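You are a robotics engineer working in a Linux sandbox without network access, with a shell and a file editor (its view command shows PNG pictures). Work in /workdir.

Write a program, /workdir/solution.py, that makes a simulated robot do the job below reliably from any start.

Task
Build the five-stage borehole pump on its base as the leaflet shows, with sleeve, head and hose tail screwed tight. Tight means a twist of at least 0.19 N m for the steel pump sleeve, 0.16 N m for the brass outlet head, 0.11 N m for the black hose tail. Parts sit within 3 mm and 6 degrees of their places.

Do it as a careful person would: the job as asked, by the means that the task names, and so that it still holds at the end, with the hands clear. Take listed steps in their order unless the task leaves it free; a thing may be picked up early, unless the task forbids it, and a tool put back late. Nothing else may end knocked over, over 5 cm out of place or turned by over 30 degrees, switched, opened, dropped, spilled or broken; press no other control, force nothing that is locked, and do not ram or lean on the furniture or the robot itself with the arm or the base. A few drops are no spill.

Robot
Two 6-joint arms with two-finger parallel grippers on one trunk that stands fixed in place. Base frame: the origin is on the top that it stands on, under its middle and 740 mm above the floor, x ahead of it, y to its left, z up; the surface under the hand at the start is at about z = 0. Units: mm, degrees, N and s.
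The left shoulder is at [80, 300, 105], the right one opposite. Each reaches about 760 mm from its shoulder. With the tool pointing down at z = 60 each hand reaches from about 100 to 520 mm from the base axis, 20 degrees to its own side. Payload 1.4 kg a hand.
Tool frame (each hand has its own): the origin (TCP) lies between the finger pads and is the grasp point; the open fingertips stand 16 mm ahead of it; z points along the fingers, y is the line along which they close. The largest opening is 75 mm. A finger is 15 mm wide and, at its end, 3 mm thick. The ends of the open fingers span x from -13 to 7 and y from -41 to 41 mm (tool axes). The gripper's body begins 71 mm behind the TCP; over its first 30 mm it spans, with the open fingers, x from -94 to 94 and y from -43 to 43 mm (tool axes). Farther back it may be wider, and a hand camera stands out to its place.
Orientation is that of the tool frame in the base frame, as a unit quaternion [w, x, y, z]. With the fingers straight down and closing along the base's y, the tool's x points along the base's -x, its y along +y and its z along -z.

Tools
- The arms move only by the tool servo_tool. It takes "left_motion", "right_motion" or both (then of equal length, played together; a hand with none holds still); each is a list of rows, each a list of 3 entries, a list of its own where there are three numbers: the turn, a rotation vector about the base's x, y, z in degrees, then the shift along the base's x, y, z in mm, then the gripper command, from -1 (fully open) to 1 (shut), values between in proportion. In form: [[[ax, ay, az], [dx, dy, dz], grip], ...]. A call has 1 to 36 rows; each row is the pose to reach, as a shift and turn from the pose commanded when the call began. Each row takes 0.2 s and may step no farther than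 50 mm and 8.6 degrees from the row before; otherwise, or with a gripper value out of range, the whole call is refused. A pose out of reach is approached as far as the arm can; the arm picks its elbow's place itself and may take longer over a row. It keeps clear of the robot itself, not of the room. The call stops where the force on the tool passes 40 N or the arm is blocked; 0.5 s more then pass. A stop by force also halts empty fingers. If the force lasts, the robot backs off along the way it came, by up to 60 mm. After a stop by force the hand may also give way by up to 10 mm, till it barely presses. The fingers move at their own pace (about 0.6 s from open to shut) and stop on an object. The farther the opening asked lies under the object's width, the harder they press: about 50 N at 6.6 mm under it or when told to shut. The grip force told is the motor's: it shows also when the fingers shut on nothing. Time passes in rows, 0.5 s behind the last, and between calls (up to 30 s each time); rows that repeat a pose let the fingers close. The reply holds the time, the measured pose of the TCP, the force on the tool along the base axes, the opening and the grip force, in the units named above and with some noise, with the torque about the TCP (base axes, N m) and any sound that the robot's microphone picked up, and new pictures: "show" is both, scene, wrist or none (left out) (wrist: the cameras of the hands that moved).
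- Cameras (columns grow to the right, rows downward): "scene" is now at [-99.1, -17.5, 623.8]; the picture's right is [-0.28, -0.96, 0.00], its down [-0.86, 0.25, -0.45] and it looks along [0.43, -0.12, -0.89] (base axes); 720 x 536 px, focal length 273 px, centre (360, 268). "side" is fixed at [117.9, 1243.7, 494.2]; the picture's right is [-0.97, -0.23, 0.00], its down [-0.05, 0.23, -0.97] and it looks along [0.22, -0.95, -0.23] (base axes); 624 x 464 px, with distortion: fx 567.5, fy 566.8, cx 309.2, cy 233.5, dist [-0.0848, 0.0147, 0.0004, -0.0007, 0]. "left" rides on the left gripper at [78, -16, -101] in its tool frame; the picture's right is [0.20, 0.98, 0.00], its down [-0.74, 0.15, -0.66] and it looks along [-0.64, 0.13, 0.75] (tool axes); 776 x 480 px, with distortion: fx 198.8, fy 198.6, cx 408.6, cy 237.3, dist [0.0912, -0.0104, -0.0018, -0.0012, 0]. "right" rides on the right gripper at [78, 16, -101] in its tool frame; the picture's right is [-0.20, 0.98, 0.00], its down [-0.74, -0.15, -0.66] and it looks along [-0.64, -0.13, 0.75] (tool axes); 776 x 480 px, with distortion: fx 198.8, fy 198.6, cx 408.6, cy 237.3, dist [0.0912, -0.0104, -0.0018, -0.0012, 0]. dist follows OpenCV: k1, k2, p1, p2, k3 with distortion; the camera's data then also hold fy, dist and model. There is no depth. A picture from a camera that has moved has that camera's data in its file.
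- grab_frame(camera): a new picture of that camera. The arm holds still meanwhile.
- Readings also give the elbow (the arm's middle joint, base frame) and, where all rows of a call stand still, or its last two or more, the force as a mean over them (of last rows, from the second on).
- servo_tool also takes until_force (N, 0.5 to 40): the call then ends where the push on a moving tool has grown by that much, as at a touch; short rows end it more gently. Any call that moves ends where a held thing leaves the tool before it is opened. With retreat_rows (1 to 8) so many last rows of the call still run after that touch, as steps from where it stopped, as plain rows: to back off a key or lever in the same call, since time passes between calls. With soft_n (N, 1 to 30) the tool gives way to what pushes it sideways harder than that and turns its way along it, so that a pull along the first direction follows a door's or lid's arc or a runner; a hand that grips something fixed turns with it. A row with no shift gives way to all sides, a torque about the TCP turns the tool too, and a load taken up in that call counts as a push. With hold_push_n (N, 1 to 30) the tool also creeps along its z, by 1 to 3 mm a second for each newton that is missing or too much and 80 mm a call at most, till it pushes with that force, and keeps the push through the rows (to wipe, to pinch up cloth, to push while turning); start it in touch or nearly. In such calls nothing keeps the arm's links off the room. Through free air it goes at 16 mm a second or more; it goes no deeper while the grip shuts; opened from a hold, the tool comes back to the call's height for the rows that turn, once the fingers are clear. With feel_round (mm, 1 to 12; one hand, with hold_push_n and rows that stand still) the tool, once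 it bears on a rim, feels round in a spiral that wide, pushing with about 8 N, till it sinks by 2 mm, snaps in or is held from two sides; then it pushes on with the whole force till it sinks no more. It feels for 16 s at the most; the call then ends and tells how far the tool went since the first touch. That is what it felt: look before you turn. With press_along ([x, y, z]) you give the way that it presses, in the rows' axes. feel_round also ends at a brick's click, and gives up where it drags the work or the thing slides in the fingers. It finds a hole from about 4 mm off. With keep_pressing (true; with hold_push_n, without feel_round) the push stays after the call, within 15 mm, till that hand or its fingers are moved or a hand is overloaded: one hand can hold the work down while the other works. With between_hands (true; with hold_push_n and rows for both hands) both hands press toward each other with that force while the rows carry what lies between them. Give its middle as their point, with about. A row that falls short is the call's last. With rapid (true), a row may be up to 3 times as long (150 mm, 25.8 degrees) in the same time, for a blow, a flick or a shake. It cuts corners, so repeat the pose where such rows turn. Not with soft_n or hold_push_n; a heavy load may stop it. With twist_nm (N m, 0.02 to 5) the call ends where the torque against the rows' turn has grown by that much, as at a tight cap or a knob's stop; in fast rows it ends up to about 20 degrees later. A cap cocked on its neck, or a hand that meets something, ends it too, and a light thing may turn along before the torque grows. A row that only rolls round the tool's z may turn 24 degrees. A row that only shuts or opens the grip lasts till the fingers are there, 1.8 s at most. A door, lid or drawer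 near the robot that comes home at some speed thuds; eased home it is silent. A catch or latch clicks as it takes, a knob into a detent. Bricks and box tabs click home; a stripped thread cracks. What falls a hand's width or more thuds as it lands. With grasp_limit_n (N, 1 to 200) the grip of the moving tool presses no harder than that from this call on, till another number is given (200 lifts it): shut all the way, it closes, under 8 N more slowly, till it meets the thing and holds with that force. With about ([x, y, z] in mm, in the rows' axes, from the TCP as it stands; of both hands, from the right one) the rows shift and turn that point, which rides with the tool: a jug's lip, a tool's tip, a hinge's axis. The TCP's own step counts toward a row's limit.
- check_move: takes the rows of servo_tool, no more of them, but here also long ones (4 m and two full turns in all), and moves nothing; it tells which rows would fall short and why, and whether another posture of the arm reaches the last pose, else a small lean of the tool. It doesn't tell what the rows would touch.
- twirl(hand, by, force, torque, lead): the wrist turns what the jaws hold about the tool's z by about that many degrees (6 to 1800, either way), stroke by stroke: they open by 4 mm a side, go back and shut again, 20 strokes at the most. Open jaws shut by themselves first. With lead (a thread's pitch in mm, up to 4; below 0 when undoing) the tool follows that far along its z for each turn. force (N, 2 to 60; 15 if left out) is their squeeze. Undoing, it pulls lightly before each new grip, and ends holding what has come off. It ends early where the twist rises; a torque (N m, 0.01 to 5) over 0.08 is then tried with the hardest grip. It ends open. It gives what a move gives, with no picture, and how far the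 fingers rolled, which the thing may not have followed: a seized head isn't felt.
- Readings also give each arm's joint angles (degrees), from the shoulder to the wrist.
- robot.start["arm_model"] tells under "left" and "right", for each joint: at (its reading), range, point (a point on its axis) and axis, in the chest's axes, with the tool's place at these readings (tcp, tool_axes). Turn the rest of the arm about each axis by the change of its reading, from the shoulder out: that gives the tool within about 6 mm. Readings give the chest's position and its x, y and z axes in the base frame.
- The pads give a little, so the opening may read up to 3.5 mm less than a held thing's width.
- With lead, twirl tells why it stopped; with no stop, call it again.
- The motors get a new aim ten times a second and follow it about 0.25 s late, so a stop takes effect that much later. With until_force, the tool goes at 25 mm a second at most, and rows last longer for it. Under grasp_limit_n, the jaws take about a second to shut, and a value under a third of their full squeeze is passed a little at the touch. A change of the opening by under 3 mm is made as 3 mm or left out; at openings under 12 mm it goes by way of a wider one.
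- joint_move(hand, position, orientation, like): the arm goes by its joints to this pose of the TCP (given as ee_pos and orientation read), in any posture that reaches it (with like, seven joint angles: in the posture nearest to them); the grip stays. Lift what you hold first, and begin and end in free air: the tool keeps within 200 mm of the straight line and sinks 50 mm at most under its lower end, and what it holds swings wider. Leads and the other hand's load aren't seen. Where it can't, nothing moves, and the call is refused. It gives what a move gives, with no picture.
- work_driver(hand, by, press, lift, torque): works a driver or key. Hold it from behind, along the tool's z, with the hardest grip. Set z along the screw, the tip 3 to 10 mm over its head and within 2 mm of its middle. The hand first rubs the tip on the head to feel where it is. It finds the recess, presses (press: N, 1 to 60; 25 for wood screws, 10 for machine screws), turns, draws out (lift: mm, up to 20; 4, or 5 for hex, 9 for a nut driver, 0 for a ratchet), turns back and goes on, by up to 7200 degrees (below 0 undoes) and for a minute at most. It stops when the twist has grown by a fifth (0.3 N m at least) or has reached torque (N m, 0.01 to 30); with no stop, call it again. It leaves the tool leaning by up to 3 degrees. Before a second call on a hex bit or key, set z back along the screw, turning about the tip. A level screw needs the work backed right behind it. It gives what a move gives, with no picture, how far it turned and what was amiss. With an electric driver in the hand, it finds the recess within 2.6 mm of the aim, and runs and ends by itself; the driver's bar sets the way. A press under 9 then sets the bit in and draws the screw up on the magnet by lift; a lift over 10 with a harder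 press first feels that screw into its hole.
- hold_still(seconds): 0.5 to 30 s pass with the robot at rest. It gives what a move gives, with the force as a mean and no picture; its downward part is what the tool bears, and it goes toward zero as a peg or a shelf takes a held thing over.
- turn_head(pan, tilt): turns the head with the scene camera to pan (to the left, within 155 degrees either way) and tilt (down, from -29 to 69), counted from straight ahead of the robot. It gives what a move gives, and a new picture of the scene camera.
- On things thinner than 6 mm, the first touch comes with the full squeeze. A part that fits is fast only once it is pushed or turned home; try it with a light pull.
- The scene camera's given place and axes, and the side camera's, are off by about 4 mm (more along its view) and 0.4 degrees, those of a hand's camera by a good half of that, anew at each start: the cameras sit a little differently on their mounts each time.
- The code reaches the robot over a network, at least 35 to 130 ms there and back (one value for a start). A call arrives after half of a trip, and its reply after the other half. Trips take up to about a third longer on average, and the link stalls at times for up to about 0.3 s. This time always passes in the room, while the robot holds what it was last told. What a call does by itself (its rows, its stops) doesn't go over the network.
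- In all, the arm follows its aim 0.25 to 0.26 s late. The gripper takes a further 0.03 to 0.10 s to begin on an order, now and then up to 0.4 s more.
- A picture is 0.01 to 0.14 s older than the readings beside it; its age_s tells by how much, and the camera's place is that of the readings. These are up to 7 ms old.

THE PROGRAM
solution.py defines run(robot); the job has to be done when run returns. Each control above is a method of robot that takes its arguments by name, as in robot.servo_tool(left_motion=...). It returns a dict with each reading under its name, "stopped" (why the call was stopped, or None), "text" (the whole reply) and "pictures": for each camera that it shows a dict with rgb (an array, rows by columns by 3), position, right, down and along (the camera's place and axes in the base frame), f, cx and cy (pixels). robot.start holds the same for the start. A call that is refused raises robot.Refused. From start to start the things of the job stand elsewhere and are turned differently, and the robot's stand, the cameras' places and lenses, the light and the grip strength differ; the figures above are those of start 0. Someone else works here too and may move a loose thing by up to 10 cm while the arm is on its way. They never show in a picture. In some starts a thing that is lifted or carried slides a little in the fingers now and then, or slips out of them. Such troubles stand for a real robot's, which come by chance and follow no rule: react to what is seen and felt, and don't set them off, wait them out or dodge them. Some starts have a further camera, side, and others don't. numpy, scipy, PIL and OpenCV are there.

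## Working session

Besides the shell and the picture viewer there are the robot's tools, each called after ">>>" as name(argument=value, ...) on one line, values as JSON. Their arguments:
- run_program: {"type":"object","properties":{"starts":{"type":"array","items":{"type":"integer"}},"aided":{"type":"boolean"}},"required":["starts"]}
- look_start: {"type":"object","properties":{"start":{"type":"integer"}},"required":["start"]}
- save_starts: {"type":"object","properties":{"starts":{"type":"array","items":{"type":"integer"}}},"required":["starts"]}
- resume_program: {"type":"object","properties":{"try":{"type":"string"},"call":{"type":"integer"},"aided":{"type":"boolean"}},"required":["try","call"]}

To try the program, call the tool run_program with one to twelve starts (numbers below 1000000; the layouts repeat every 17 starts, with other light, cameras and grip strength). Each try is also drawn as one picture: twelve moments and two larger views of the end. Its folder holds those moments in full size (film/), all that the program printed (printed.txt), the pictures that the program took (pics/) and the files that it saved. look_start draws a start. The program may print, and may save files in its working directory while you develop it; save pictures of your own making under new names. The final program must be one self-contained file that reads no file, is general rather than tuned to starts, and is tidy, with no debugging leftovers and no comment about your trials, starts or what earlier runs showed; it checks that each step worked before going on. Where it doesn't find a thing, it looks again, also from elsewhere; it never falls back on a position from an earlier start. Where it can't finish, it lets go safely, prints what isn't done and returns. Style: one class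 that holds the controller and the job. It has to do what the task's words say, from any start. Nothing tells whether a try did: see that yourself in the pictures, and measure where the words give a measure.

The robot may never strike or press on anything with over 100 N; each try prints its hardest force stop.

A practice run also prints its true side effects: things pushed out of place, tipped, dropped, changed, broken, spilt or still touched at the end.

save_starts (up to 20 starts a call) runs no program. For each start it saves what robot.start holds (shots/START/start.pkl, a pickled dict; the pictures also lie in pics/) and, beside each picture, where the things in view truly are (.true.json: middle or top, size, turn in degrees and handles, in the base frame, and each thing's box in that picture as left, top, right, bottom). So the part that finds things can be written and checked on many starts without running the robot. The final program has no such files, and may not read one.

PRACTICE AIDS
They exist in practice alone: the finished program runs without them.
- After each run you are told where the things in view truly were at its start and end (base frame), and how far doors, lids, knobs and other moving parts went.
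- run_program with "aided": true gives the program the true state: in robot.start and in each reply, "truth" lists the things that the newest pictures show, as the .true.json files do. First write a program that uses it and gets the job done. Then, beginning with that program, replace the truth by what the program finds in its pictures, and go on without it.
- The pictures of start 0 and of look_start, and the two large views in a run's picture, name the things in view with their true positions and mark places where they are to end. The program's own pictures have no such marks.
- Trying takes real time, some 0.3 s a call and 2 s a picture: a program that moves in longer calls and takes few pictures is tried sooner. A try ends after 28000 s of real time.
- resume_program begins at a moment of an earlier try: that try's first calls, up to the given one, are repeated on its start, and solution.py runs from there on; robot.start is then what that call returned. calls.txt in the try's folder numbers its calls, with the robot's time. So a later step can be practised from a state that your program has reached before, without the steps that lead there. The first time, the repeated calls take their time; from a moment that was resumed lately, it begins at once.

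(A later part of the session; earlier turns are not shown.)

```bash
cd /workdir/dev; cat src/a_geometry.py src/c_arm.py
```

```text
"""Builds the five-stage borehole pump with two arms, by model-based vision and gentle pushes."""
from contextlib import suppress
from functools import lru_cache
from itertools import islice, product
from types import SimpleNamespace

import cv2
import numpy as np
from scipy.optimize import least_squares
from scipy.spatial import cKDTree
from scipy.spatial.transform import Rotation

# ---------------------------------------------------------------- frames (mm, degrees)

UP = np.array([0.0, 0.0, 1.0])
inv = np.linalg.inv
norm = np.linalg.norm


def unit(vector):
    return vector / np.maximum(norm(vector, axis=-1, keepdims=True), 1e-9)


def rot(degrees):
    return cv2.Rodrigues(np.radians(np.asarray(degrees, float)))[0]


def rotvec(matrix):
    return np.degrees(Rotation.from_matrix(matrix[:3, :3]).as_rotvec())


def pose(place=(0, 0, 0), axes=np.eye(3)):
    frame = np.eye(4)
    frame[:3, :3], frame[:3, 3] = axes, place
    return frame


def spun(degrees):
    return pose(axes=rot(UP * degrees))


def apply(frame, points):
    return np.asarray(points) @ frame[:3, :3].T + frame[:3, 3]


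def nudged(frame, step):
    return pose(frame[:3, 3] + step[:3], rot(step[3:]) @ frame[:3, :3])


def offset(frame, start):
    """The shift and turn that nudge start onto frame."""
    return np.r_[frame[:3, 3] - start[:3, 3], rotvec(frame[:3, :3] @ start[:3, :3].T)]


def bearing(vector):
    return np.degrees(np.arctan2(vector[1], vector[0]))


def heading(degrees):
    return rot(UP * degrees)[:, 0]


def leaning(pitch):
    """Tool axes with the fingers down, tipped toward x by pitch."""
    return rot([0, -pitch, 0]) @ np.diag([-1.0, 1, -1])


def box(xs, ys, zs):
    return np.array([(x, y, z) for x in xs for y in ys for z in zs], float)


# ---------------------------------------------------------------- the parts

# Sections of the turned parts: radius, height, and whether that corner shows as an edge
# (1: always, 0: where it forms the silhouette, -1: never).
PROFILES = {
    "base": ((0, 7.6, 0), (40, 7.6, 0), (40, 21.5, 0), (32, 21.6, 1), (32, 30.9, 1), (26, 30.9, 0),
             (26, 57.7, 0), (26.6, 57.7, 1), (26.6, 68.5, 0), (26.5, 70.4, 1), (0, 70.4, 0)),
    "shaft": ((0, 0, 0), (5.6, 0, 0), (5.6, 92.6, 0), (3.95, 94.6, 0), (3.95, 106.9, 1), (0, 106.9, 0)),
    "strainer": ((28.4, 0, 0), (30, 0, 1), (30, 30, 1), (28.2, 30, 1)),
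    "impeller": ((5.8, 0, 0), (20, 0.8, 0), (21, 0.8, 1), (21, 8.6, 1), (10.7, 8.6, 1), (10.7, 4, 0), (8.5, 4, 0),
                 (8.5, 17.7, 1), (6.1, 18.8, 0), (5.4, 18.8, 0)),
    "diffuser": ((24.7, 0, 0), (27, 0, 1), (27, 17.5, 1), (25.4, 19, 0), (23.4, 19, 0), (23.4, 17, 0),
                 (11.5, 17, 0), (11.5, 19, 0), (9, 19, 1), (9, 12.7, 0), (24.5, 12.7, 0)),
    "spider": ((22.3, 0, -1), (27, 0, 1), (27, 10.7, 0), (26, 11.9, 0), (22, 11.9, 1)),
    "sleeve": ((28, 0, 1), (30, 0, 1), (30, 127, 1), (28, 127, 1)),
    "head": ((8, 0, 0), (25.9, 0, 0), (27.2, 1.3, 0), (27.2, 9.4, 0), (30, 9.4, 1), (30, 18.9, 1), (21.1, 27, 1),
             (16.7, 27, 0), (16.7, 37, 0), (15.7, 38, 0), (14.3, 38, 1), (14.3, 27, 0), (8, 27, 0)),
    "valve": ((0, 0, 0), (12, 0, 0), (12.9, 3.7, 1), (12.8, 5.7, 0), (5.9, 5.7, 0), (5.9, 24.6, 0), (4.6, 26, 0),
              (0, 26, 0)),
    "tail": ((17, 0, 0), (21.1, 0, 1), (21.1, 11.8, 0), (19.9, 11.8, 0), (19.9, 14.6, 0), (10.5, 18.3, 0),
             (10.5, 22, 0), (12.1, 22, 0), (10.9, 30, 0), (12, 30, -1), (10.9, 38, 0), (12, 38, -1), (10.1, 46, 0),
             (7.8, 46, 0), (7.8, 14, 0), (17, 11, 0)),
}

# Brightness, redness and yellowness against the bench's wood: lowest, highest, share of the outline.
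COLOURS = {
    "strainer": ((-1.0, -0.15, -0.18), (0.4, -0.03, -0.05), 0.55),
    "impeller": ((-2, 0.27, 0.3), (1, 0.8, 2.2), 0.8),
    "diffuser": ((-0.8, -0.25, -0.29), (0.25, -0.13, -0.17), 0.75),
    "diffuser, close up": ((-1.3, -0.25, -0.29), (0.25, -0.06, -0.09), 0.75),
    "spider": ((0.2, -0.2, -0.2), (1, -0.07, -0.06), 0.45),
    "sleeve": ((-0.7, -0.19, -0.21), (0.9, -0.04, -0.05), 0.65),
    "head": ((-1.1, -0.1, 0.2), (0.8, 0.22, 1.2), 0.75),
    "valve": ((-1.2, 0.55, -0.12), (0.3, 1.4, 0.25), 0.7),
    "tail": ((-1.8, -0.2, -0.25), (-0.55, -0.04, -0.08), 0.75),
    "wood": ((-0.6, -0.04, -0.04), (0.35, 0.04, 0.04), 1),
}

WEIGHTS = {"strainer": 0.5, "sleeve": 2.0, "head": 4.0}  # N

# The tilts, other than upright, at which a part can come to rest and look different.
TILTS = {"strainer": (90,), "impeller": (90, 144, 180), "diffuser": (90, 180), "spider": (90,), "sleeve": (90,),
         "head": (90, 126, 180), "valve": (108,), "tail": (90, 108, 180)}

SHAFT_FOOT = 70.4
SHAFT_TOP = 177.3
BARE_BASE = (("base", 0), ("shaft", SHAFT_FOOT))


def height(kind):
    return max(z for _, z, _ in PROFILES[kind])


def radius(kind):
    return max(r for r, _, _ in PROFILES[kind])


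def middle(kind, frame):
    return apply(frame, UP * height(kind) / 2)


def tilt_of(frame):
    return np.degrees(np.arccos(np.clip(frame[2, 2], -1, 1)))


def rims(kind, frame):
    turn = np.linspace(0, 2 * np.pi, 24, endpoint=False)
    return apply(frame, [np.c_[r * np.cos(turn), r * np.sin(turn), 0 * turn + z] for r, z, _ in PROFILES[kind]])


def resting(kind, spot, tilt=0, toward=0):
    """The frame of a part that touches the bench with its middle over the spot and its top tipped toward a bearing."""
    frame = pose(axes=rot(UP * toward) @ rot([0, tilt, 0])) @ pose(-UP * height(kind) / 2)
    return pose((*spot[:2], -rims(kind, frame)[..., 2].min())) @ frame


def lies(kind):
    """The tilts and bearings at which a part can lie; the sleeve looks the same from both ends."""
    bearings = range(0, 180, 10) if kind == "sleeve" else range(0, 360, 15)
    return [(0, 0)] + [(tilt, toward) for tilt in TILTS[kind] for toward in (bearings if tilt < 180 else [0])]


@lru_cache(None)
def section(kind):
    """The part's section as a mask of 0.1 mm cells, a little shrunk."""
    corners = np.array(PROFILES[kind])[:, :2]
    grid = np.zeros((int(height(kind) * 10) + 41, int(radius(kind) * 10) + 21), np.uint8)
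    cv2.fillPoly(grid, [np.round(corners * 10 + [0, 20]).astype(np.int32)], 1)
    return cv2.erode(grid, np.ones((5, 5), np.uint8))


def covered(kind, points, eye):
    """Which of the points the part hides from the eye, all in the part's frame."""
    grid = section(kind)
    ray = unit(eye - points)
    half = np.array([grid.shape[1], grid.shape[1], grid.shape[0] / 2]) / 10
    slabs = (np.array([-half, half])[:, None] + UP * (half[2] - 2) - points) / np.where(abs(ray) < 1e-6, 1e-6, ray)
    near = np.maximum(slabs.min(0).max(1), 0)
    far = np.minimum(slabs.max(0).min(1), norm(eye - points, axis=1))
    steps = (near[:, None] + (far - near)[:, None] * np.linspace(0, 1, 80) ** 1.3).astype(np.float32)
    x, y, z = (10 * points.T).astype(np.float32)[..., None] + steps * (10 * ray.T).astype(np.float32)[..., None]
    return cv2.remap(grid, np.sqrt(x * x + y * y), z + 20, cv2.INTER_NEAREST).any(1) & (far > near)


def strokes(corners, spacing):
    """Points along a polyline, each followed by its tangent."""
    corners, rows = np.array(corners, float), []
    for first, last in zip(corners, corners[1:]):
        count = max(1, int(norm(last - first) / spacing))
        share = (np.arange(count)[:, None] + 0.5) / count
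        rows.append(np.c_[first + share * (last - first), unit(last - first) + 0 * share])
    return np.vstack(rows)


def circle(centre, size, spacing, start=0.0):
    turn = start + np.linspace(0, 2 * np.pi, max(8, int(2 * np.pi * size / spacing)), endpoint=False)
    out = np.c_[np.cos(turn), np.sin(turn), 0 * turn]
    return np.c_[centre + size * out, np.cross(UP, out)]


def outline(kind, eye, spacing):
    """Points and tangents of a part's rims and flanks, as seen from the eye."""
    profile, rows = PROFILES[kind], []
    toward, away = np.arctan2(eye[1], eye[0]), max(np.hypot(eye[0], eye[1]), 1e-6)
    for (r, z, shows), (r2, z2, _) in zip(profile, profile[1:]):
        grazing = (r + (r2 - r) * (eye[2] - z) / (z2 - z)) / away if z2 - z > 2.5 and r > 0 else 2
        for side in (-1, 1) if abs(grazing) < 1 else ():
            out = heading(np.degrees(toward + side * np.arccos(grazing)))
            rows.append(strokes([out * r + UP * z, out * r2 + UP * z2], spacing))
    corners = np.array(profile)[:, :2]
    for (r, z, shows), before, after in zip(profile, np.roll(corners, 1, 0), np.roll(corners, -1, 0)):
        (dr, dz), (dr2, dz2) = (r, z) - before, after - (r, z)
        if shows > 0 or shows == 0 and r > 0 and dr * dz2 > dz * dr2:
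            ring = circle(UP * z, r, spacing, toward)
            out, up = ring[:, :2] @ eye[:2] / r - r, eye[2] - z
            rows.append(ring if shows else ring[(out * dz - up * dr) * (out * dz2 - up * dr2) < 0])
    if kind == "base":
        rows += plate_outline(eye, spacing)
    return np.vstack(rows)


def plate_outline(eye, spacing):
    """The base's square plate with its label and four washers."""
    label = [(-52, 37.2, 7.5), (-44.5, 37.2, 7.5), (-44.5, -37.2, 7.5), (-52, -37.2, 7.5)]
    rows = [strokes(label + label[:1], spacing)]
    square = np.array([(1, 1, 0), (-1, 1, 0), (-1, -1, 0), (1, -1, 0)])
    for first, last in zip(square, np.roll(square, -1, 0)):
        level = UP * (0 if (first + last) @ eye / 2 > 57.5 else 7.5)
        rows.append(strokes([first * 57.5 + level, last * 57.5 + level], spacing))
        centre = first * 48 + UP * 8
        washer = circle(centre, 7.05, spacing)
        rows.append(washer[(washer[:, :2] - centre[:2]) @ unit((eye - centre)[:2]) > -2])
    return rows


def shape(shown, hiding=()):
    """An edge model of parts on one axis, each given as (kind, height of its foot)."""
    return SimpleNamespace(shown=tuple(shown), hiding=tuple(shown) + tuple(hiding), fixed=None)


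def lone(kind):
    return shape([(kind, 0)])


def edges(model, view, frame):
    """The model's visible edge points and their tangents, in its own frame."""
    if model.fixed is not None:
        return model.fixed
    eye = apply(inv(frame), view.frame[:3, 3])
    spacing = 2 * norm(eye) / view.focal[0]
    rows = np.vstack([outline(kind, eye - UP * z, spacing) + [0, 0, z, 0, 0, 0] for kind, z in model.shown])
    seen = np.ones(len(rows), bool)
    for kind, z in model.hiding:
        seen &= ~covered(kind, rows[:, :3] - UP * z, eye - UP * z)
    return rows[seen]


# ---------------------------------------------------------------- the arms

FRICTION_LAG = np.array([0.36, 0.06, 0.97, 1.08, 0.75, 0.64])  # degrees that each unloaded joint trails its command
STIFFNESS = np.radians([80, 80, 80, 10, 10, 10]) * 1000  # N mm a degree
PARKED = np.array([-15.0, -45, 100, 55, 90, 0])
PAD = np.array([1.0, 0, 8])  # where the pads take hold, in the tool frame
FULL_OPENING = 75.0

# A finger's outline as the hand's camera sees it: x, thickness, z.
FINGER_EDGE = np.array([(-30.7, 0.6, -16), (-15.2, -0.2, 2.1), (-3.9, -0.2, 14.2), (5.9, 0, 14.7),
                        (6.9, 2.3, 14.3), (7.05, 7.1, -12.8), (7.2, 12.05, -25.3)])
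FINGER_KNEE = np.vstack([box([7.2], [0, 7.2], [-13]), box([-31], [0, 7.2], [-16])])
FINGER_BLOCKS = (np.vstack([box([7, -4], [0, 2.5], [14.7]), box([-15], [0], [2]), FINGER_KNEE]),
                 np.vstack([FINGER_KNEE, box([7.5, -45], [0, 24], [-50]), box([7.5, -94], [0, 24], [-62])]))
BODY_BLOCKS = (box([-94, -48, -2], [-68, -23, 23, 68], [-62, -100]), box([-74, -14], [-30, 30], [-100, -150, -200]))


def make_arm(name, start):
    model = start["arm_model"][name]
    chest = pose(start["chest position"], Rotation.from_matrix(np.transpose(start["chest axes"])).as_matrix())
    real = norm(model["axis"], axis=1) > 0.5
    tool = pose(model["tcp"], Rotation.from_matrix(np.transpose(model["tool_axes"])).as_matrix())
    arm = SimpleNamespace(name=name, real=real, zero=np.array(model["at"])[real], tool=chest @ tool,
                          limits=np.array(model["range"])[real], points=apply(chest, np.array(model["point"])[real]),
                          axes=unit(np.array(model["axis"])[real]) @ chest[:3, :3].T,
                          offsets=np.zeros(6), shift=np.zeros(3), sights=[],
                          local=np.zeros(3), grip=-1.0, held=None)
    read_arm(arm, start)
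    arm.aim = arm.joints.copy()
    arm.mount = inv(chain(arm, arm.joints)[0]) @ make_view(start["pictures"][name]).frame
    return arm


def read_arm(arm, reply):
    """Takes the joint angles from the tool's pose, which is told more finely than they are."""
    angles = np.array(reply[arm.name + "_joint angles"])[arm.real]
    axes = Rotation.from_quat(np.roll(reply[arm.name + "_orientation"], -1)).as_matrix()
    exact = solve(arm, pose(reply[arm.name + "_ee_pos"], axes), angles)
    arm.joints = angles if exact is None or abs(exact - angles).max() > 1 else exact
    arm.opening = reply[arm.name + "_opening"]
    arm.force, arm.moment = np.array(reply[arm.name + "_force"]), np.array(reply[arm.name + "_moment"])


def chain(arm, joints):
    """The tool's frame, and each joint's place and axis, by the arm's own model."""
    frame, places, axes = np.eye(4), [], []
    for point, axis, turn in zip(arm.points, arm.axes, joints - arm.zero):
        places.append(frame[:3, :3] @ point + frame[:3, 3])
        axes.append(frame[:3, :3] @ axis)
        turned = rot(axis * turn)
        frame = frame @ pose(point - turned @ point, turned)
    return frame @ arm.tool, np.array(places), np.array(axes)


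def solve(arm, target, joints):
    for _ in range(20):
        tool, places, axes = chain(arm, joints)
        error = np.r_[target[:3, 3] - tool[:3, 3], 200 * cv2.Rodrigues(target[:3, :3] @ tool[:3, :3].T)[0][:, 0]]
        if norm(error) < 0.03:
            return joints
        slopes = np.c_[np.cross(axes, tool[:3, 3] - places), 200 * axes].T
        step = np.degrees(np.linalg.solve(slopes.T @ slopes + 25 * np.eye(6), slopes.T @ error))
        joints = joints + step * min(1, 30 / abs(step).max())
    return None


def tool_at(arm, joints=None):
    """Where the tool truly is at these readings."""
    return pose(arm.shift + arm.local) @ chain(arm, (arm.joints if joints is None else joints) + arm.offsets)[0]


def joints_for(arm, target, near=None, margin=4.0):
    """The readings at which the tool is truly at the target, or None if it is out of reach."""
    if near is None:
        wrist = apply(target, (-44, 0, -166)) - arm.points[0]
        if not 60 < norm(wrist[:2]) < 600:
            return None
        near = np.array([bearing(wrist) * np.sign(arm.axes[0][2]), 10, 100, 30, 90, 0])
    joints = solve(arm, pose(-arm.shift - arm.local) @ target, near + arm.offsets)
    if joints is None:
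        return None
    joints = joints - arm.offsets
    inside = (joints > arm.limits[:, 0] + margin).all() and (joints < arm.limits[:, 1] - margin).all()
    return joints if inside and joints[2] > 20 + margin else None


def command_for(arm, joints, sense):
    """The command that leaves the joints here, after moving in that sense."""
    tool, places, axes = chain(arm, joints)
    lag = FRICTION_LAG + [0, 0.003 * norm((places[4] - places[1])[:2]), 0, 0, 0, 0]
    weight = WEIGHTS.get(arm.held.kind, 0) if arm.held else 0
    return joints + lag * sense + np.cross(axes, tool[:3, 3] - places)[:, 2] * weight / STIFFNESS


def calibrate(arm):
    """Fits the joints' offsets to where the hand's camera was found to be."""
    def misfit(guess):
        arm.offsets, arm.shift = guess[:6], np.r_[guess[6:], 0]
        errors = [root @ offset(seen, tool_at(arm, joints) @ arm.mount @ anchor)
                  for joints, anchor, seen, root in arm.sights]
        return np.r_[np.concatenate(errors), guess / [1.5, 1.5, 1.5, 4, 4, 4, 10, 10]]

    misfit(least_squares(misfit, np.r_[arm.offsets, arm.shift[:2]], loss="soft_l1", f_scale=2).x)


def hand_blocks(arm, opening):
    """Convex blocks that make up the hand, in the tool frame; the camera and its stalk come last."""
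    fingers = [block * [1, side, 1] + [0, side * opening / 2, 0] for block in FINGER_BLOCKS for side in (-1, 1)]
    camera = apply(arm.mount, box([-14, 14], [-14, 14], [-32, 4]))
    stalk = np.vstack([apply(arm.mount, box([-6, 6], [-6, 6], [-20])), box([-20], [-8, 8], [-135, -115])])
    return fingers + list(BODY_BLOCKS) + [camera, stalk]


def link_blocks(arm):
    """Blocks round the arm's foot and links, in the base frame."""
    places = chain(arm, arm.joints + arm.offsets)[1] + arm.shift
    ball = 48 * unit(box([-1, 0, 1], [-1, 0, 1], [-1, 0, 1]))
    foot = places[0] * [1, 1, 0]
    links = [np.vstack([first + ball, last + ball]) for first, last in zip(places, places[1:])]
    return links + [foot + box([-42, 42], [-105, 105], [0, 20])]


def arm_points(arm, joints, opening):
    """Points on the hand, on what it holds and on the links."""
    tool, places, _ = chain(arm, joints + arm.offsets)
    points = [apply(tool, hand_points(arm, opening))]
    spine = [*np.linspace(places[2], places[3], 4), places[4]]
    points += [place + 45 * np.vstack([np.eye(3), -np.eye(3)]) for place in spine]
    if arm.held:
        points.append(rims(arm.held.kind, tool @ arm.held.frame)[:, ::3].reshape(-1, 3))
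    return np.vstack(points) + arm.shift


def filled(block):
    """The block's corners and points between them."""
    return np.vstack([block[:, None] * share + block * (1 - share) for share in (0, 0.25, 0.5)]).reshape(-1, 3)


@lru_cache(None)
def sparse(corners):
    points = filled(np.reshape(corners, (-1, 3)))
    return np.vstack([np.reshape(corners, (-1, 3)), points[np.unique(points // 22, axis=0, return_index=True)[1]]])


def hand_points(arm, opening):
    return np.vstack([sparse(tuple(block.ravel())) for block in hand_blocks(arm, round(opening))])


def clearance(points, posts):
    """The least gap between the points and upright posts, given as x, y, radius, top."""
    beside = norm(points[:, None, :2] - posts[:, :2], axis=2) - posts[:, 2]
    above = points[:, 2:] - posts[:, 3]
    return np.where((beside > 0) & (above > 0), np.hypot(beside, above), np.maximum(beside, above)).min()
```

```bash
cd /workdir/dev; cat src/b_vision.py
```

```text
# ---------------------------------------------------------------- pictures


def make_view(picture, frame=None):
    if frame is None:
        axes = np.array([picture["right"], picture["down"], picture["along"]], float).T
        frame = pose(picture["position"], Rotation.from_matrix(axes).as_matrix())
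    rgb = np.asarray(picture["rgb"], np.float32)
    dist = picture.get("dist")
    return SimpleNamespace(rgb=rgb, frame=frame, hidden=np.zeros(rgb.shape[:2], np.uint8), tones=None, field=None,
                           focal=np.array([picture["f"], picture.get("fy") or picture["f"]]),
                           centre=np.array([picture["cx"], picture["cy"]]),
                           dist=np.zeros(5) if dist is None else np.array(dist, float))


def project(view, points):
    local = (np.asarray(points, float) - view.frame[:3, 3]) @ view.frame[:3, :3]
    depth = np.maximum(local[..., 2], 1.0)
    x, y = local[..., 0] / depth, local[..., 1] / depth
    k1, k2, p1, p2, k3 = view.dist
    r2 = np.minimum(x * x + y * y, 6.0)
    gain = 1 + r2 * (k1 + r2 * (k2 + r2 * k3)) + np.clip(2 * (p1 * y + p2 * x), -0.05, 0.05)
    return np.stack([x * gain + p2 * r2, y * gain + p1 * r2], -1) * view.focal + view.centre


def rays(view, pixels):
    matrix = np.array([[view.focal[0], 0, view.centre[0]], [0, view.focal[1], view.centre[1]], [0, 0, 1]])
    flat = cv2.undistortPointsIter(np.asarray(pixels, float).reshape(-1, 1, 2), matrix, view.dist, None, None,
                                   (cv2.TERM_CRITERIA_COUNT, 20, 0))[:, 0]
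    return (np.c_[flat, np.ones(len(flat))] @ view.frame[:3, :3].T).reshape(np.shape(pixels)[:-1] + (3,))


def on_level(view, pixels, level):
    ray = rays(view, pixels)
    return view.frame[:3, 3] + ray * (level - view.frame[2, 3]) / np.minimum(ray[..., 2:], -1e-3)


def sample(image, pixels):
    flat = np.asarray(pixels, np.float32).reshape(len(pixels), -1, 2)
    values = cv2.remap(image, flat, None, cv2.INTER_CUBIC, borderMode=cv2.BORDER_REPLICATE)
    return values.reshape(np.shape(pixels)[:-1] + image.shape[2:])


def cut(image, corner, size):
    """A window of the image, black where it overhangs."""
    shift = np.array([[1.0, 0, -corner[0]], [0, 1, -corner[1]]])
    return cv2.warpAffine(image, shift, tuple(map(int, size)), flags=cv2.INTER_NEAREST)


def visible(view, pixels):
    rows, columns = view.hidden.shape
    cells = np.clip(np.round(pixels).astype(int), 0, [columns - 1, rows - 1])
    inside = (pixels > 4).all(-1) & (pixels < [columns - 5, rows - 5]).all(-1)
    return inside & (view.hidden[cells[..., 1], cells[..., 0]] == 0)


def paint(mask, view, points, margin=0, corner=(0, 0), value=1):
    """Fills the picture of the points' convex hull, and margin pixels round it."""
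    points = points[apply(inv(view.frame), points)[:, 2] > 5]
    if len(points) > 2:
        hull = cv2.convexHull(np.round(np.clip(project(view, points) - corner, -9999, 9999)).astype(np.int32))
        cv2.fillConvexPoly(mask, hull, value)
        if margin:
            cv2.polylines(mask, [hull], True, value, 2 * margin)


def paint_part(mask, view, kind, frame, margin=0, corner=(0, 0), value=1):
    rings = rims(kind, frame)
    for pair in zip(rings, rings[1:]):
        paint(mask, view, np.vstack(pair), margin, corner, value)


def tones(view):
    """Brightness, redness and yellowness of each pixel, as log ratios to the bench's wood."""
    if view.tones is None:
        log = np.log(view.rgb + 8)
        raw = np.dstack([log.mean(2), log[..., 0] - log[..., 1], log[..., 1] - log[..., 2]])
        pixels = project(view, np.mgrid[100:600:10, -560:500:10, 0:1].reshape(3, -1).T)
        pixels = pixels[visible(view, pixels)]
        seen = sample(raw, pixels) if len(pixels) > 50 else raw[view.hidden == 0][::80]
        wood = np.array([4.8, 0.19, 0.2])
        for band in (0.09, 0.06, 0.04):
            like = (abs(seen - wood)[:, 1:] < band).all(1)
            wood = np.median(seen[like], 0) if like.sum() > 10 else wood
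        view.tones = raw - wood.astype(np.float32)
    return view.tones


def coloured(view, kind):
    low, high = np.array(COLOURS[kind][:2], np.float32)
    beyond = np.maximum(np.maximum(low - tones(view), tones(view) - high), 0) / np.float32([0.1, 0.02, 0.02])
    return np.exp(-(beyond ** 2).sum(2))


def own_colour(view, kind):
    return coloured(view, kind) * (view.hidden == 0) * (1 - 0.7 * coloured(view, "wood"))


def likeness(view, kind, frame):
    """How much of the part's colour shows within its outline, 1 being the usual share."""
    inside = np.zeros_like(view.hidden)
    paint_part(inside, view, kind, frame)
    inside = inside > view.hidden
    colour = "diffuser, close up" if kind == "diffuser" else kind
    return own_colour(view, colour)[inside].sum() / max(inside.sum(), 1) / COLOURS[colour][2]


def direction_code(double):
    fourfold = double ** 2
    return np.stack([double.real, double.imag, fourfold.real, fourfold.imag], -1).astype(np.float32) / 2 ** 0.5


def edge_field(view):
    """The picture's thin edges, each with its direction coded in four channels."""
    if view.field is None:
        image = cv2.GaussianBlur(tones(view) * np.float32([1, 1.5, 1.5]), (0, 0), 0.6)
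        dx, dy = (cv2.Scharr(image, -1, *order, scale=1 / 32) for order in ((1, 0), (0, 1)))
        double = (dx * dx - dy * dy).sum(2) + 2j * (dx * dy).sum(2)
        power = abs(double) + 1e-9
        rows, columns = np.indices(power.shape, np.float32)
        across = np.sqrt(double / power).astype(np.complex64)
        beside = np.maximum(*(cv2.remap(power, columns + step.real, rows + step.imag, cv2.INTER_LINEAR)
                              for step in (across, -across)))
        strength = power / (power + 0.035 ** 2) * np.minimum(power / (beside + 1e-9), 1) ** 2 * (view.hidden == 0)
        view.field = cv2.GaussianBlur(direction_code(double / power) * strength[..., None], (0, 0), 0.6)
    return view.field


# ---------------------------------------------------------------- fitting models to pictures


def in_picture(view, rows, frame):
    """Of the edge points that the view shows: places, pixels and normals."""
    points = apply(frame, rows[:, :3])
    pixels = project(view, points)
    along = unit(project(view, points + 0.05 * rows[:, 3:] @ frame[:3, :3].T) - pixels)
    shown = visible(view, pixels)
    return points[shown], pixels[shown], along[shown][:, ::-1] * [1, -1]


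def nearest_edges(view, pixels, normals, reach):
    """How far along each normal the best colour edge lies, and how clear it is (0 to 1)."""
    offsets = np.arange(-np.ceil(reach) - 1, np.ceil(reach) + 1.1, 0.5)
    along = normals[:, ::-1] * [1, -1]
    spots = (pixels[:, None, None] + offsets[:, None, None] * normals[:, None, None]
             + np.array([-1, 0, 1])[:, None] * along[:, None, None])
    colours = sample(view.rgb, spots).mean(2)
    change = colours[:, 2:] - colours[:, :-2]
    grey = change.mean(2, keepdims=True)
    slope = np.sqrt(grey[..., 0] ** 2 + 2 * ((change - grey) ** 2).sum(2))
    left, mid, right = slope[:, :-2], slope[:, 1:-1], slope[:, 2:]
    place = offsets[2:-2] + 0.25 * np.clip((right - left) / np.maximum(2 * mid - left - right, 1e-6), -1, 1)
    clear = mid ** 2 / (mid ** 2 + 6.0 ** 2) * ((mid >= left) & (mid > right))
    best = np.argmax(clear * mid ** 0.3 * np.exp(-(place / reach) ** 2), 1)
    index = np.arange(len(pixels))
    return place[index, best], clear[index, best]


def fit(view, model, frame, prior, slack, reaches=(2.5, 2, 1.5, 1.5)):
    """Moves a model's frame till its edges lie on the picture's. slack: its likely offset from prior, per axis."""
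    stiff = np.diag(1 / np.array(slack, float) ** 2)
    for k, reach in enumerate(reaches):
        if k % 2 == 0:
            rows = edges(model, view, frame)
        points, pixels, normals = in_picture(view, rows, frame)
        if len(points) < 8:
            return SimpleNamespace(frame=prior, score=0.0, weight=stiff, loose=np.eye(6))
        gap, clear = nearest_edges(view, pixels, normals, reach)
        pull = ((project(view, points + 0.01 * np.eye(3)[:, None]) - pixels) * normals).sum(2).T / 0.01
        slopes = np.c_[pull, np.radians(np.cross(points - frame[:3, 3], pull))]
        drift, step = offset(frame, prior), np.zeros(6)
        for width in (1.0, 0.7, 0.5, 0.5):
            trust = 2 * clear / (1 + ((gap - slopes @ step) / (width * reach)) ** 2) ** 2
            weight = slopes.T @ (trust[:, None] * slopes) + stiff
            step = np.linalg.solve(weight, slopes.T @ (trust * gap) - stiff @ drift)
        frame = nudged(frame, step)
    score = np.sum(clear * np.exp(-((gap - slopes @ step) / 0.8) ** 2)) / max(len(gap), min(0.3 * len(rows), 60))
    loose = np.linalg.cholesky(inv(slopes.T @ slopes / len(gap) + 2 * stiff))
    return SimpleNamespace(frame=frame, score=score, weight=weight, loose=loose)


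def match_map(view, model, frame, reach):
    """How well the model's edges match for each shift in the picture, up to reach pixels."""
    rows = edges(model, view, frame)
    _, pixels, normals = in_picture(view, rows, frame)
    if len(pixels) < 8:
        return np.zeros((2 * reach + 1, 2 * reach + 1), np.float32)
    cells = np.round(pixels).astype(int)
    corner, size = cells.min(0), np.ptp(cells, axis=0) + 1
    stencil = np.zeros((size[1], size[0], 4), np.float32)
    np.add.at(stencil, tuple((cells - corner).T[::-1]), direction_code((normals @ [1, 1j]) ** 2))
    window = cut(edge_field(view), corner - reach, size + 2 * reach)
    return cv2.matchTemplate(window, stencil, cv2.TM_CCORR) / max(len(pixels), 0.6 * len(rows))


def peaks(scores, count):
    """The highest scores of a map that lie a few pixels apart, each with its place."""
    for _ in range(count):
        _, score, _, place = cv2.minMaxLoc(scores)
        yield score, np.array(place)
        cv2.circle(scores, place, 5, -1, -1)


def find(view, model, prior, slack, turns=(np.zeros(3),), tries=4):
    """Searches round the prior frame for a model and fits the best matches."""
    anchor = edges(model, view, prior)[:, :3].mean(0)
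    eye, sight = view.frame[:3, 3], apply(prior, anchor) - view.frame[:3, 3]
    far, spread = norm(sight), 2.5 * max(slack[:3])
    reach = int(spread / far * view.focal[0] * 1.2) + 2
    depths = 0 if slack[2] < 1 else min(int(spread / far / 0.025), 5)
    trials = []
    for turn, depth in product(turns, np.arange(-depths, depths + 1) * 0.025):
        trial = pose(sight * depth) @ nudged(prior, np.r_[0, 0, 0, turn])
        spot = apply(trial, anchor)
        for score, place in peaks(match_map(view, model, trial, reach), 3):
            ray = unit(rays(view, project(view, spot) + place - reach))
            length = (spot - eye)[2] / ray[2] if slack[2] < 1 else norm(spot - eye)
            trials.append((score, place, pose(eye + ray * length - spot) @ trial))
    trials.sort(key=lambda trial: -trial[0])
    starts = trials[:3]
    for trial in trials:
        if len(starts) < 7 and all(norm(trial[1] - place) > 5 for _, place, _ in starts):
            starts.append(trial)

    def merit(found):
        return found.score - 0.004 * np.sum((offset(found.frame, prior) / slack) ** 2)

    best = max((fit(view, model, frame, prior, slack) for *_, frame in starts + [(prior,)]), key=merit)
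    chance = np.random.default_rng(0)
    for _ in range(tries):  # parallel edges can trap a fit, so start again a few pixels off
        start = nudged(best.frame, best.loose @ chance.normal(size=6) * chance.uniform(0.5, 1.3))
        best = max(best, fit(view, model, start, prior, slack, (4, 3, 2, 1.5, 1.5)), key=merit)
    return best


def find_base(view):
    """The pump's base in a scene picture, or None."""
    brass = cv2.blur(coloured(view, "head"), (7, 7)) > 0.5
    _, _, stats, centres = cv2.connectedComponentsWithStats(brass.astype(np.uint8))
    spots = [on_level(view, centre, 55) * [1, 1, 0] for centre in centres[1:][stats[1:, 4] > 40]]
    yaws = UP * np.arange(-20, 21, 5)[:, None]
    found = [find(view, shape(BARE_BASE), pose(spot), [12, 12, 0.1, 0.1, 0.1, 10], yaws)
             for spot in spots if 150 < spot[0] < 560 and abs(spot[1]) < 450]
    best = max(found, key=lambda result: result.score, default=None)
    return best.frame if best and best.score > 0.4 else None


def bare_wood(view):
    """Where the picture shows the bench's top, without specks of like colour elsewhere."""
    wood = (cv2.blur(coloured(view, "wood"), (3, 3)) > 0.4) & (view.hidden == 0)
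    _, labels, stats, _ = cv2.connectedComponentsWithStats(wood.astype(np.uint8))
    return wood & (stats[labels, 4] > 400)


def find_furniture(view):
    """A mask of the big things round the bench in a scene picture, and posts along their fronts.

    The posts are stepped, as the one such thing within reach is the leaflet's stand, which leans back.
    """
    size = int(0.135 * view.focal[0]) | 1
    other = ~bare_wood(view) & (view.hidden == 0)
    big = cv2.morphologyEx(other.astype(np.uint8), cv2.MORPH_OPEN, np.ones((size, 2 * size + 1), np.uint8))
    rows, columns = np.nonzero((big[:-1] > big[1:]) & (np.arange(big.shape[1]) % 6 == 0))
    fronts = on_level(view, np.c_[columns, rows], 0) if len(rows) else np.zeros((0, 3))
    return big, [(x + back, y, 25, top) for x, y, _ in fronts if 250 < x < 850 and abs(y) < 750
                 for back, top in ((30, 50), (45, 260))]


def colour_map(view, kind, colour, clutter, frame, reach):
    """The part's colour inside its outline less the clutter round it, for each shift."""
    pixels = np.clip(project(view, rims(kind, frame).reshape(-1, 3)), -100, 900)
    corner, size = pixels.min(0).astype(int) - 8, np.ptp(pixels, axis=0).astype(int) + 18
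    inside = np.zeros(size[::-1], np.uint8)
    paint_part(inside, view, kind, frame, corner=corner)
    rim = cv2.dilate(inside, np.ones((13, 13), np.uint8)) - cv2.dilate(inside, np.ones((5, 5), np.uint8))
    within, around = (cv2.matchTemplate(cut(image, corner - reach, size + 2 * reach),
                                        np.float32(mask / max(mask.sum(), 1)), cv2.TM_CCORR)
                      for image, mask in ((colour, inside), (clutter, rim)))
    return np.minimum(within / COLOURS[kind][2], 1) - 1.5 * np.maximum(around - 0.25, 0)


def spot_parts(view, kind, region, clutter, any_way_up):
    """Likely parts of this kind on the bench, within a region of the picture."""
    colour = own_colour(view, kind)
    size = int(1.2 * radius(kind) * view.focal[0] / view.frame[2, 3]) | 1
    share = cv2.blur(colour, (size, size)) * region * (cv2.blur(clutter, (4 * size + 1,) * 2) < 0.75)
    found = []
    for _ in range(20):
        _, most, _, pixel = cv2.minMaxLoc(share)
        if most < 0.33 * COLOURS[kind][2]:
            break
        cv2.circle(share, pixel, size + 1, 0, -1)
        reach, trials = int(size * max(1, height(kind) / radius(kind) / 2)) + 2, []
        for lie in lies(kind) if any_way_up else [(0, 0)]:
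            level = middle(kind, resting(kind, (0, 0), *lie))[2]
            frame = resting(kind, on_level(view, pixel, level), *lie)
            scores = colour_map(view, kind, colour, clutter, frame, reach)
            scores += 1.5 * match_map(view, lone(kind), frame, reach)
            _, score, _, place = cv2.minMaxLoc(scores)
            frame = resting(kind, on_level(view, np.add(pixel, place) - reach, level), *lie)
            trials.append(SimpleNamespace(kind=kind, frame=frame, score=score))
        found.append(max(trials, key=lambda trial: trial.score))
        paint_part(share, view, kind, found[-1].frame, value=0)
    return found


def find_part(view, kind, frame, slack, turns=(np.zeros(3),)):
    """Searches round a frame for a part, turning it about its middle."""
    centre = pose(UP * height(kind) / 2)
    found = find(view, shape([(kind, -centre[2, 3])]), frame @ centre, slack, turns)
    return SimpleNamespace(kind=kind, frame=found.frame @ inv(centre), score=found.score)
```

```bash
cd /workdir/dev; sed -n 1,330p src/d_job.py
```

```text
# ---------------------------------------------------------------- the job

STAGE = 19.0
HEXAGON_TOP = 162.5
# The leaflet's steps: each part, and the height of its foot in the finished pump.
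STEPS = ([("strainer", 31.0)]
         + [(kind, SHAFT_FOOT + STAGE * k) for k in range(5) for kind in ("impeller", "diffuser")]
         + [("spider", SHAFT_FOOT + 5 * STAGE), ("sleeve", 60.5), ("head", 180.0), ("valve", 206.5), ("tail", 207.0)])
SEATS = dict(STEPS)

# How each part is held for fitting: the pads' height on it, its width there, and the tool's pitches, best first.
GRIPS = {
    "strainer": (26, 60, (44, 38, 50, 30)),
    "impeller": (18, 16.5, (40, 34, 48, 28)),
    "diffuser": (14, 54, (42, 36, 48, 30)),
    "spider": (11, 54, (40, 34, 48, 28)),
    "sleeve": (62, 60, (60, 70, 80, 90, 100, 110)),
    "head": (22, 60, (44, 38, 52, 32)),
    "valve": (23, 12, (40, 34, 48)),
    "tail": (33, 23, (44, 36, 52)),
}
# The height at which a part that has fallen over is taken by its full width.
WAISTS = {"strainer": 15, "impeller": 4, "diffuser": 7, "spider": 5, "head": 14, "valve": 4, "tail": 7}
# The pads' heights and pitches at which a sleeve that is hemmed in can be taken by one end.
SLEEVE_ENDS = ((105, 45), (105, 60), (105, 75), (22, 105), (22, 120), (22, 135))
# How each threaded part is turned: the pads' height, its width there, the squeeze (N), the twist asked for (N m).
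THREADS = {"sleeve": (108, 60, 32, 0.19), "head": (21.5, 60, 32, 0.16), "tail": (13, 41, 40, 0.11)}
RUNS = {"sleeve": 5.0, "head": 4.0, "tail": 4.0}  # how far each sinks as it is screwed home
THREAD_TURNS = 3.0
HARDEST = 200  # lifts the limit on the squeeze
CLOSE_LOOK = 3.0  # the score of a part that a hand's camera has seen from near by
# Joint moves that lift the hand, as a way round what stands on the bench.
DETOURS = np.array([(0, 0, 0, 0, 0, 0), (0, -7, 0, 0, 0, 0), (0, -15, 0, 0, 0, 0), (0, -25, 20, 0, 0, 0),
                    (0, -28, 0, 0, 0, 0), (0, -45, 25, 0, 0, 0)], float)
SWINGS = (0, 30, -30, 60, -60, 80, -80, 120, -120, 95, -95, 108, -108)  # of the hand, from pointing outward
TRUNK = (0, 0, 55, 700)  # the robot's own, as a post: x, y, radius, top
BENCH = np.mgrid[100:600:10, -520:530:10, 0:1].transpose(1, 2, 3, 0)[:, :, 0].astype(float)


def hold(pads, pitch):
    """The tool's frame in the frame of the part that it holds."""
    return pose(UP * pads - leaning(pitch) @ PAD, leaning(pitch))


def end_for_end(kind):
    return pose(UP * height(kind), rot([180, 0, 0]))


def squared(frame):
    """A held part's frame in the tool's, with its axis put midway between the pads and parallel to them."""
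    axis = unit(frame[:3, 2] * [1, 0, 1])
    return pose(frame[:3, 3] * [1, 0, 1], np.c_[np.cross([0, 1, 0], axis), [0, 1, 0], axis])


def jaws(opening):
    return float(np.clip(1 - 2 * opening / FULL_OPENING, -1, 1))


def fallen(part):
    return part.kind != "sleeve" and tilt_of(part.frame) > 55


def spot_of(part):
    """The place on the bench under the part's middle."""
    return middle(part.kind, part.frame) * [1, 1, 0]


def apart(part, other):
    return norm(spot_of(part) - spot_of(other))


def grounded(part):
    """The part's frame, moved up or down till it touches the bench."""
    return pose(-UP * rims(part.kind, part.frame)[..., 2].min()) @ part.frame


def footprint(part):
    """Upright posts that enclose a loose part."""
    kind = part.kind
    count = 1 + int(np.ceil((height(kind) * norm(part.frame[:2, 2]) - 1) / 26))
    spots = apply(part.frame, UP * np.linspace(0, height(kind), count)[:, None])
    return [(*spot[:2], radius(kind) + 2, rims(kind, part.frame)[..., 2].max()) for spot in spots]


def off_bench(points, hand):
    """Whether the hand's points, as placed, keep the fingertips and the bulk of the hand off the bench."""
    return points[:, 2].min() > 1 and points[hand[:, 2] < -30, 2].min() > 7


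def fused(measures, frame, slack):
    """The shift and turn from a frame that best agree with some measures of it, each a frame and its weight."""
    weight, pull = np.diag(1 / np.array(slack) ** 2), np.zeros(6)
    for seen, trust in filter(None, measures):
        weight, pull = weight + trust, pull + trust @ offset(seen, frame)
    return np.linalg.solve(weight, pull)


class PumpBuilder:
    def __init__(self, robot):
        self.robot = robot
        self.arms = [make_arm(name, robot.start) for name in ("left", "right")]
        self.base = None
        self.built = list(BARE_BASE)  # what is known to sit on the pump, each with the height of its foot
        self.in_doubt = False  # the next part may be on the pump already
        self.reversed = False  # the sleeve has proved to be on upside down
        self.top_end = None  # which way the sleeve's top points on the bench, once that is known
        self.parts = []  # the loose parts on the bench
        self.backdrop, self.furniture = None, []  # the fixed things round the bench, in the scene picture and as posts
        self.bare = np.zeros(BENCH.shape[:2])  # how far round each spot the bench shows bare
        self.dropped = set()  # kinds of part that may lie any way up
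        self.misses = []  # where a part was expected and not seen
        self.failures = []  # joints from which a grasp failed

    # ------------------------------------------------------------ moving

    def call(self, tool, **arguments):
        try:
            return getattr(self.robot, tool)(**arguments)
        except self.robot.Refused as reason:
            raise RuntimeError(f"the robot refused: {reason}") from reason

    def play(self, commands, **options):
        """Sends each arm its list of joint commands as tool rows. False if the robot stopped early."""
        count = max(len(rows) for _, rows in commands)
        tracks = [np.array([arm.aim] + rows + rows[-1:] * (count - len(rows))) for arm, rows in commands]
        pieces = np.ones(count, int)
        for (arm, _), track in zip(commands, tracks):
            tools = [chain(arm, joints)[0] for joints in track]
            steps = np.array([offset(last, first) for first, last in zip(tools, tools[1:])])
            need = np.maximum(norm(steps[:, :3], axis=1) / 45, norm(steps[:, 3:], axis=1) / 7.8)
            pieces = np.maximum(pieces, np.ceil(need).astype(int))
        tracks = [np.vstack([np.linspace(*ends, n + 1)[1:] for *ends, n in zip(track, track[1:], pieces)])
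                  for track in tracks]
        return all(self.send([(arm, track[first:first + 36]) for (arm, _), track in zip(commands, tracks)], options)
                   for first in range(0, pieces.sum(), 36))

    def send(self, commands, options):
        """Makes one call of the servo, and checks that what the hands held is still there."""
        motions = {}
        for arm, rows in commands:
            steps = [offset(chain(arm, joints)[0], chain(arm, arm.aim)[0]) for joints in rows]
            motions[arm.name + "_motion"] = [[step[3:].tolist(), step[:3].tolist(), arm.grip] for step in steps]
        reply = self.call("servo_tool", **motions, **options)
        for arm in self.arms:
            read_arm(arm, reply)
        for arm, rows in commands:
            arm.aim = command_for(arm, arm.joints, 0) if reply["stopped"] else rows[-1]
        for arm in self.arms:
            if arm.held and arm.opening < arm.held.width - 4.5:
                self.dropped.add(arm.held.kind)
                self.in_doubt |= self.at_pump(tool_at(arm), 80)
                arm.held = None
                raise RuntimeError("a part slipped out of the fingers")
        return not reply["stopped"]

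    def drive(self, paths, pace=32.0, touching=False):
        """Moves arms through joint waypoints at pace mm a row, leading each joint by its friction.

        In free air, what an arm falls short by is learnt as its sag. False if an arm didn't get there.
        """
        commands, senses = [], []
        for arm, path in paths:
            rows, last, reached, sense = [], arm.joints, arm.joints, np.zeros(6)
            for goal in path:
                moves = abs(goal - reached) > 0.15
                sense = np.where(moves, np.sign(goal - reached), sense)
                reached = np.where(moves, goal, reached)
                step = offset(chain(arm, goal)[0], chain(arm, last)[0])
                count = int(max(norm(step[:3]), 5 * norm(step[3:]), 4 * abs(goal - last).max()) / pace) + 1
                shares = list(np.arange(1, count + 1) / count)
                if goal is path[-1] and pace > 12:
                    shares.insert(-1, 1 - 0.3 / count)
                rows += [command_for(arm, last + (goal - last) * share, sense) for share in shares]
                last = goal
            commands.append((arm, rows + rows[-1:]))
            senses.append(sense)
        done = self.play(commands)
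        for (arm, path), sense in zip(paths, senses) if done and not touching else ():
            miss = path[-1] - arm.joints
            if abs(miss).max() > 4:
                arm.aim, done = command_for(arm, arm.joints, 0), False
            else:
                arm.aim = arm.aim - (0.7 * miss - 0.5 * np.clip(miss, -0.35, 0.35)) * (sense != 0)
        return done

    def glide(self, arm, *targets, pace=16.0, touching=False):
        """Takes the tool along straight lines through the targets. False if it can't."""
        path, last, joints = [], tool_at(arm), arm.joints
        for target in targets:
            step = offset(target, last)
            count = int(max(norm(step[:3]) / 25, norm(step[3:]) / 8)) + 1
            for k in range(1, count + 1):
                joints = joints_for(arm, nudged(last, step * k / count), joints, margin=1.5)
                if joints is None:
                    return False
                path.append(joints)
            last = target
        return self.drive([(arm, path)], pace, touching)

    def set_jaws(self, arm, opening, **options):
        """Eases the joints where they stand and moves the fingers."""
        arm.grip = jaws(opening)
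        self.play([(arm, [command_for(arm, arm.joints, 0)] * (5 if options else 3))], **options)

    def posts(self, without=None):
        """Everything that stands on the bench, as upright posts."""
        posts = [TRUNK] + self.furniture
        for x, y, _ in (arm.points[0] + arm.shift for arm in self.arms):
            posts += [(x, y, 62, 165), (x, y - 70, 47, 70), (x, y + 70, 47, 70)]
        if self.base is not None:
            spot = self.base[:2, 3]
            posts += [(x, y, 19, 12) for x, y, _ in apply(self.base, box(*[[-44, -15, 15, 44]] * 2, [0]))]
            posts += [(*spot, 41, 32), (*spot, 33, SHAFT_FOOT)]
            posts += [(*spot, radius(kind) + 1, z + height(kind)) for kind, z in self.built[1:]]
        return np.array(posts + [post for part in self.parts if part is not without for post in footprint(part)])

    def other(self, arm):
        return self.arms[arm is self.arms[0]]

    def obstacles(self, arm, without=None):
        other = self.other(arm)
        return self.posts(without), cKDTree(arm_points(other, other.joints, FULL_OPENING))

    def room(self, arm, joints, obstacles, opening=None):
        """The least gap round the arm at these joints."""
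        points = arm_points(arm, joints, arm.opening if opening is None else opening)
        posts, other = obstacles
        between = other.query(points, distance_upper_bound=90)[0].min()
        return min(clearance(points, posts), points[:, 2].min() + 15, between - 25)

    def route(self, arm, goal):
        """The shortest of a few ways to the goal that keeps clear of everything."""
        obstacles, start = self.obstacles(arm), arm.joints
        enough = min(22, self.room(arm, start, obstacles) - 1, self.room(arm, goal, obstacles) - 1)
        ways = [[start, start + out, goal + back, goal] for out in DETOURS for back in DETOURS]
        ways = [np.clip(way, arm.limits[:, 0] + 1, arm.limits[:, 1] - 1) for way in ways]
        widest, path = -np.inf, []
        for way in sorted(ways, key=lambda way: norm(np.diff(way, axis=0), axis=1).sum()):
            legs = [(first, last) for first, last in zip(way, way[1:]) if abs(last - first).max() > 0]
            least = np.inf
            for first, last in legs:
                for joints in np.linspace(first, last, int(abs(last - first).max() / 3) + 2)[1:]:
                    least = min(least, self.room(arm, joints, obstacles))
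                    if least <= widest:
                        break
            if least > widest:
                widest, path = least, [last for _, last in legs]
            if least >= enough:
                break
        return path or [goal]

    def travel(self, arm, goal):
        """Moves to the goal, going on once more if the arm falls short. False if it doesn't get there."""
        return any(self.drive([(arm, self.route(arm, goal))]) for _ in range(2))

    def park(self, *arms):
        for arm in arms or sorted(self.arms, key=lambda arm: abs(arm.joints - PARKED).max()):
            if abs(arm.joints - PARKED).max() > 4:
                self.travel(arm, PARKED)

    # ------------------------------------------------------------ looking

    def look(self, arm=None):
        """A new picture of a hand's camera or the scene's, with the robot masked out."""
        name = arm.name if arm else "scene"
        picture = self.call("grab_frame", camera=name)["pictures"][name]
        view = make_view(picture, tool_at(arm) @ arm.mount if arm else None)
        for other in self.arms:
            blocks = [apply(tool_at(other), filled(block)) for block in hand_blocks(other, other.opening)]
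            for block in blocks[:-2] if other is arm else blocks + link_blocks(other):
                paint(view.hidden, view, block, 2)
        return view

    def find_fingers(self, arm):
        """Corrects the camera's mount by where it sees the fingers."""
        view = self.look(arm)
        view.frame, view.hidden = arm.mount, 0 * view.hidden
        sides = [strokes(FINGER_EDGE * [1, side, 1] + [0, side * arm.opening / 2, 0], 1.2) for side in (-1, 1)]
        found = find(view, SimpleNamespace(fixed=np.vstack(sides)), np.eye(4), [2.5, 2.5, 2.5, 0.05, 0.05, 0.05])
        if found.score > 0.5:
            arm.mount = inv(found.frame) @ arm.mount

    def facing(self, arm):
        return bearing(self.base[:3, 3] - arm.points[0])

    def nearest_first(self, spot):
        return sorted(self.arms, key=lambda arm: norm(arm.points[0] - spot))

    def peer(self, arm, spot, back, level, pitch, swing=0, enough=25):
        """Takes the hand to where its camera sees the spot, if it can stand there with enough room."""
        toward, obstacles = bearing(spot - arm.points[0]) + swing, self.obstacles(arm)
        for more in (0, 8, 16):
            axes = rot(UP * toward) @ leaning(pitch + more)
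            joints = joints_for(arm, pose(spot - back * heading(toward) + UP * level, axes))
            if joints is not None and self.room(arm, joints, obstacles) > enough:
                return self.travel(arm, joints)
        return False

    def learn_arm(self, arm):
        """Looks at the base from several poses, to find how far the arm's joints are off their readings."""
        looks = [(150, 170, 30, 0), (80, 130, 42, -35), (80, 130, 42, 35), (200, 75, 30, 0), (70, 110, 55, 0),
                 (75, 195, 32, 0), (170, 200, 30, 25), (170, 200, 30, -25), (110, 200, 35, 0)]
        anchor, model = self.base @ pose(UP * 50), shape([(kind, z - 50) for kind, z in BARE_BASE])
        for look in looks:
            if len(arm.sights) >= 6 or not self.peer(arm, self.base[:3, 3], *look, enough=20 if arm.sights else 45):
                continue
            view = self.look(arm)
            for part in self.parts:
                paint_part(view.hidden, view, part.kind, part.frame)
            if len(arm.sights) < 2:
                found = find(view, model, anchor, [18, 18, 18, 5, 5, 5], box(*[[-5, 0, 5]] * 3), 12)
            else:
                found = find(view, model, anchor, [6, 6, 6, 2, 2, 2], tries=8)
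            if found.score > 0.44:
                spread = inv(found.weight) + np.diag([1, 1, 1, 0.3, 0.3, 0.3]) ** 2
                root = np.linalg.cholesky(inv(spread)).T
                arm.sights.append((arm.joints, inv(view.frame) @ found.frame, anchor, root))
                calibrate(arm)
        self.park(arm)

    def remaining(self):
        return STEPS[len(self.built) - len(BARE_BASE):]

    def loose(self, kind):
        return [part for part in self.parts if part.kind == kind]

    def forget(self, part):
        self.parts = [other for other in self.parts if other is not part]

    def belief(self, part):
```

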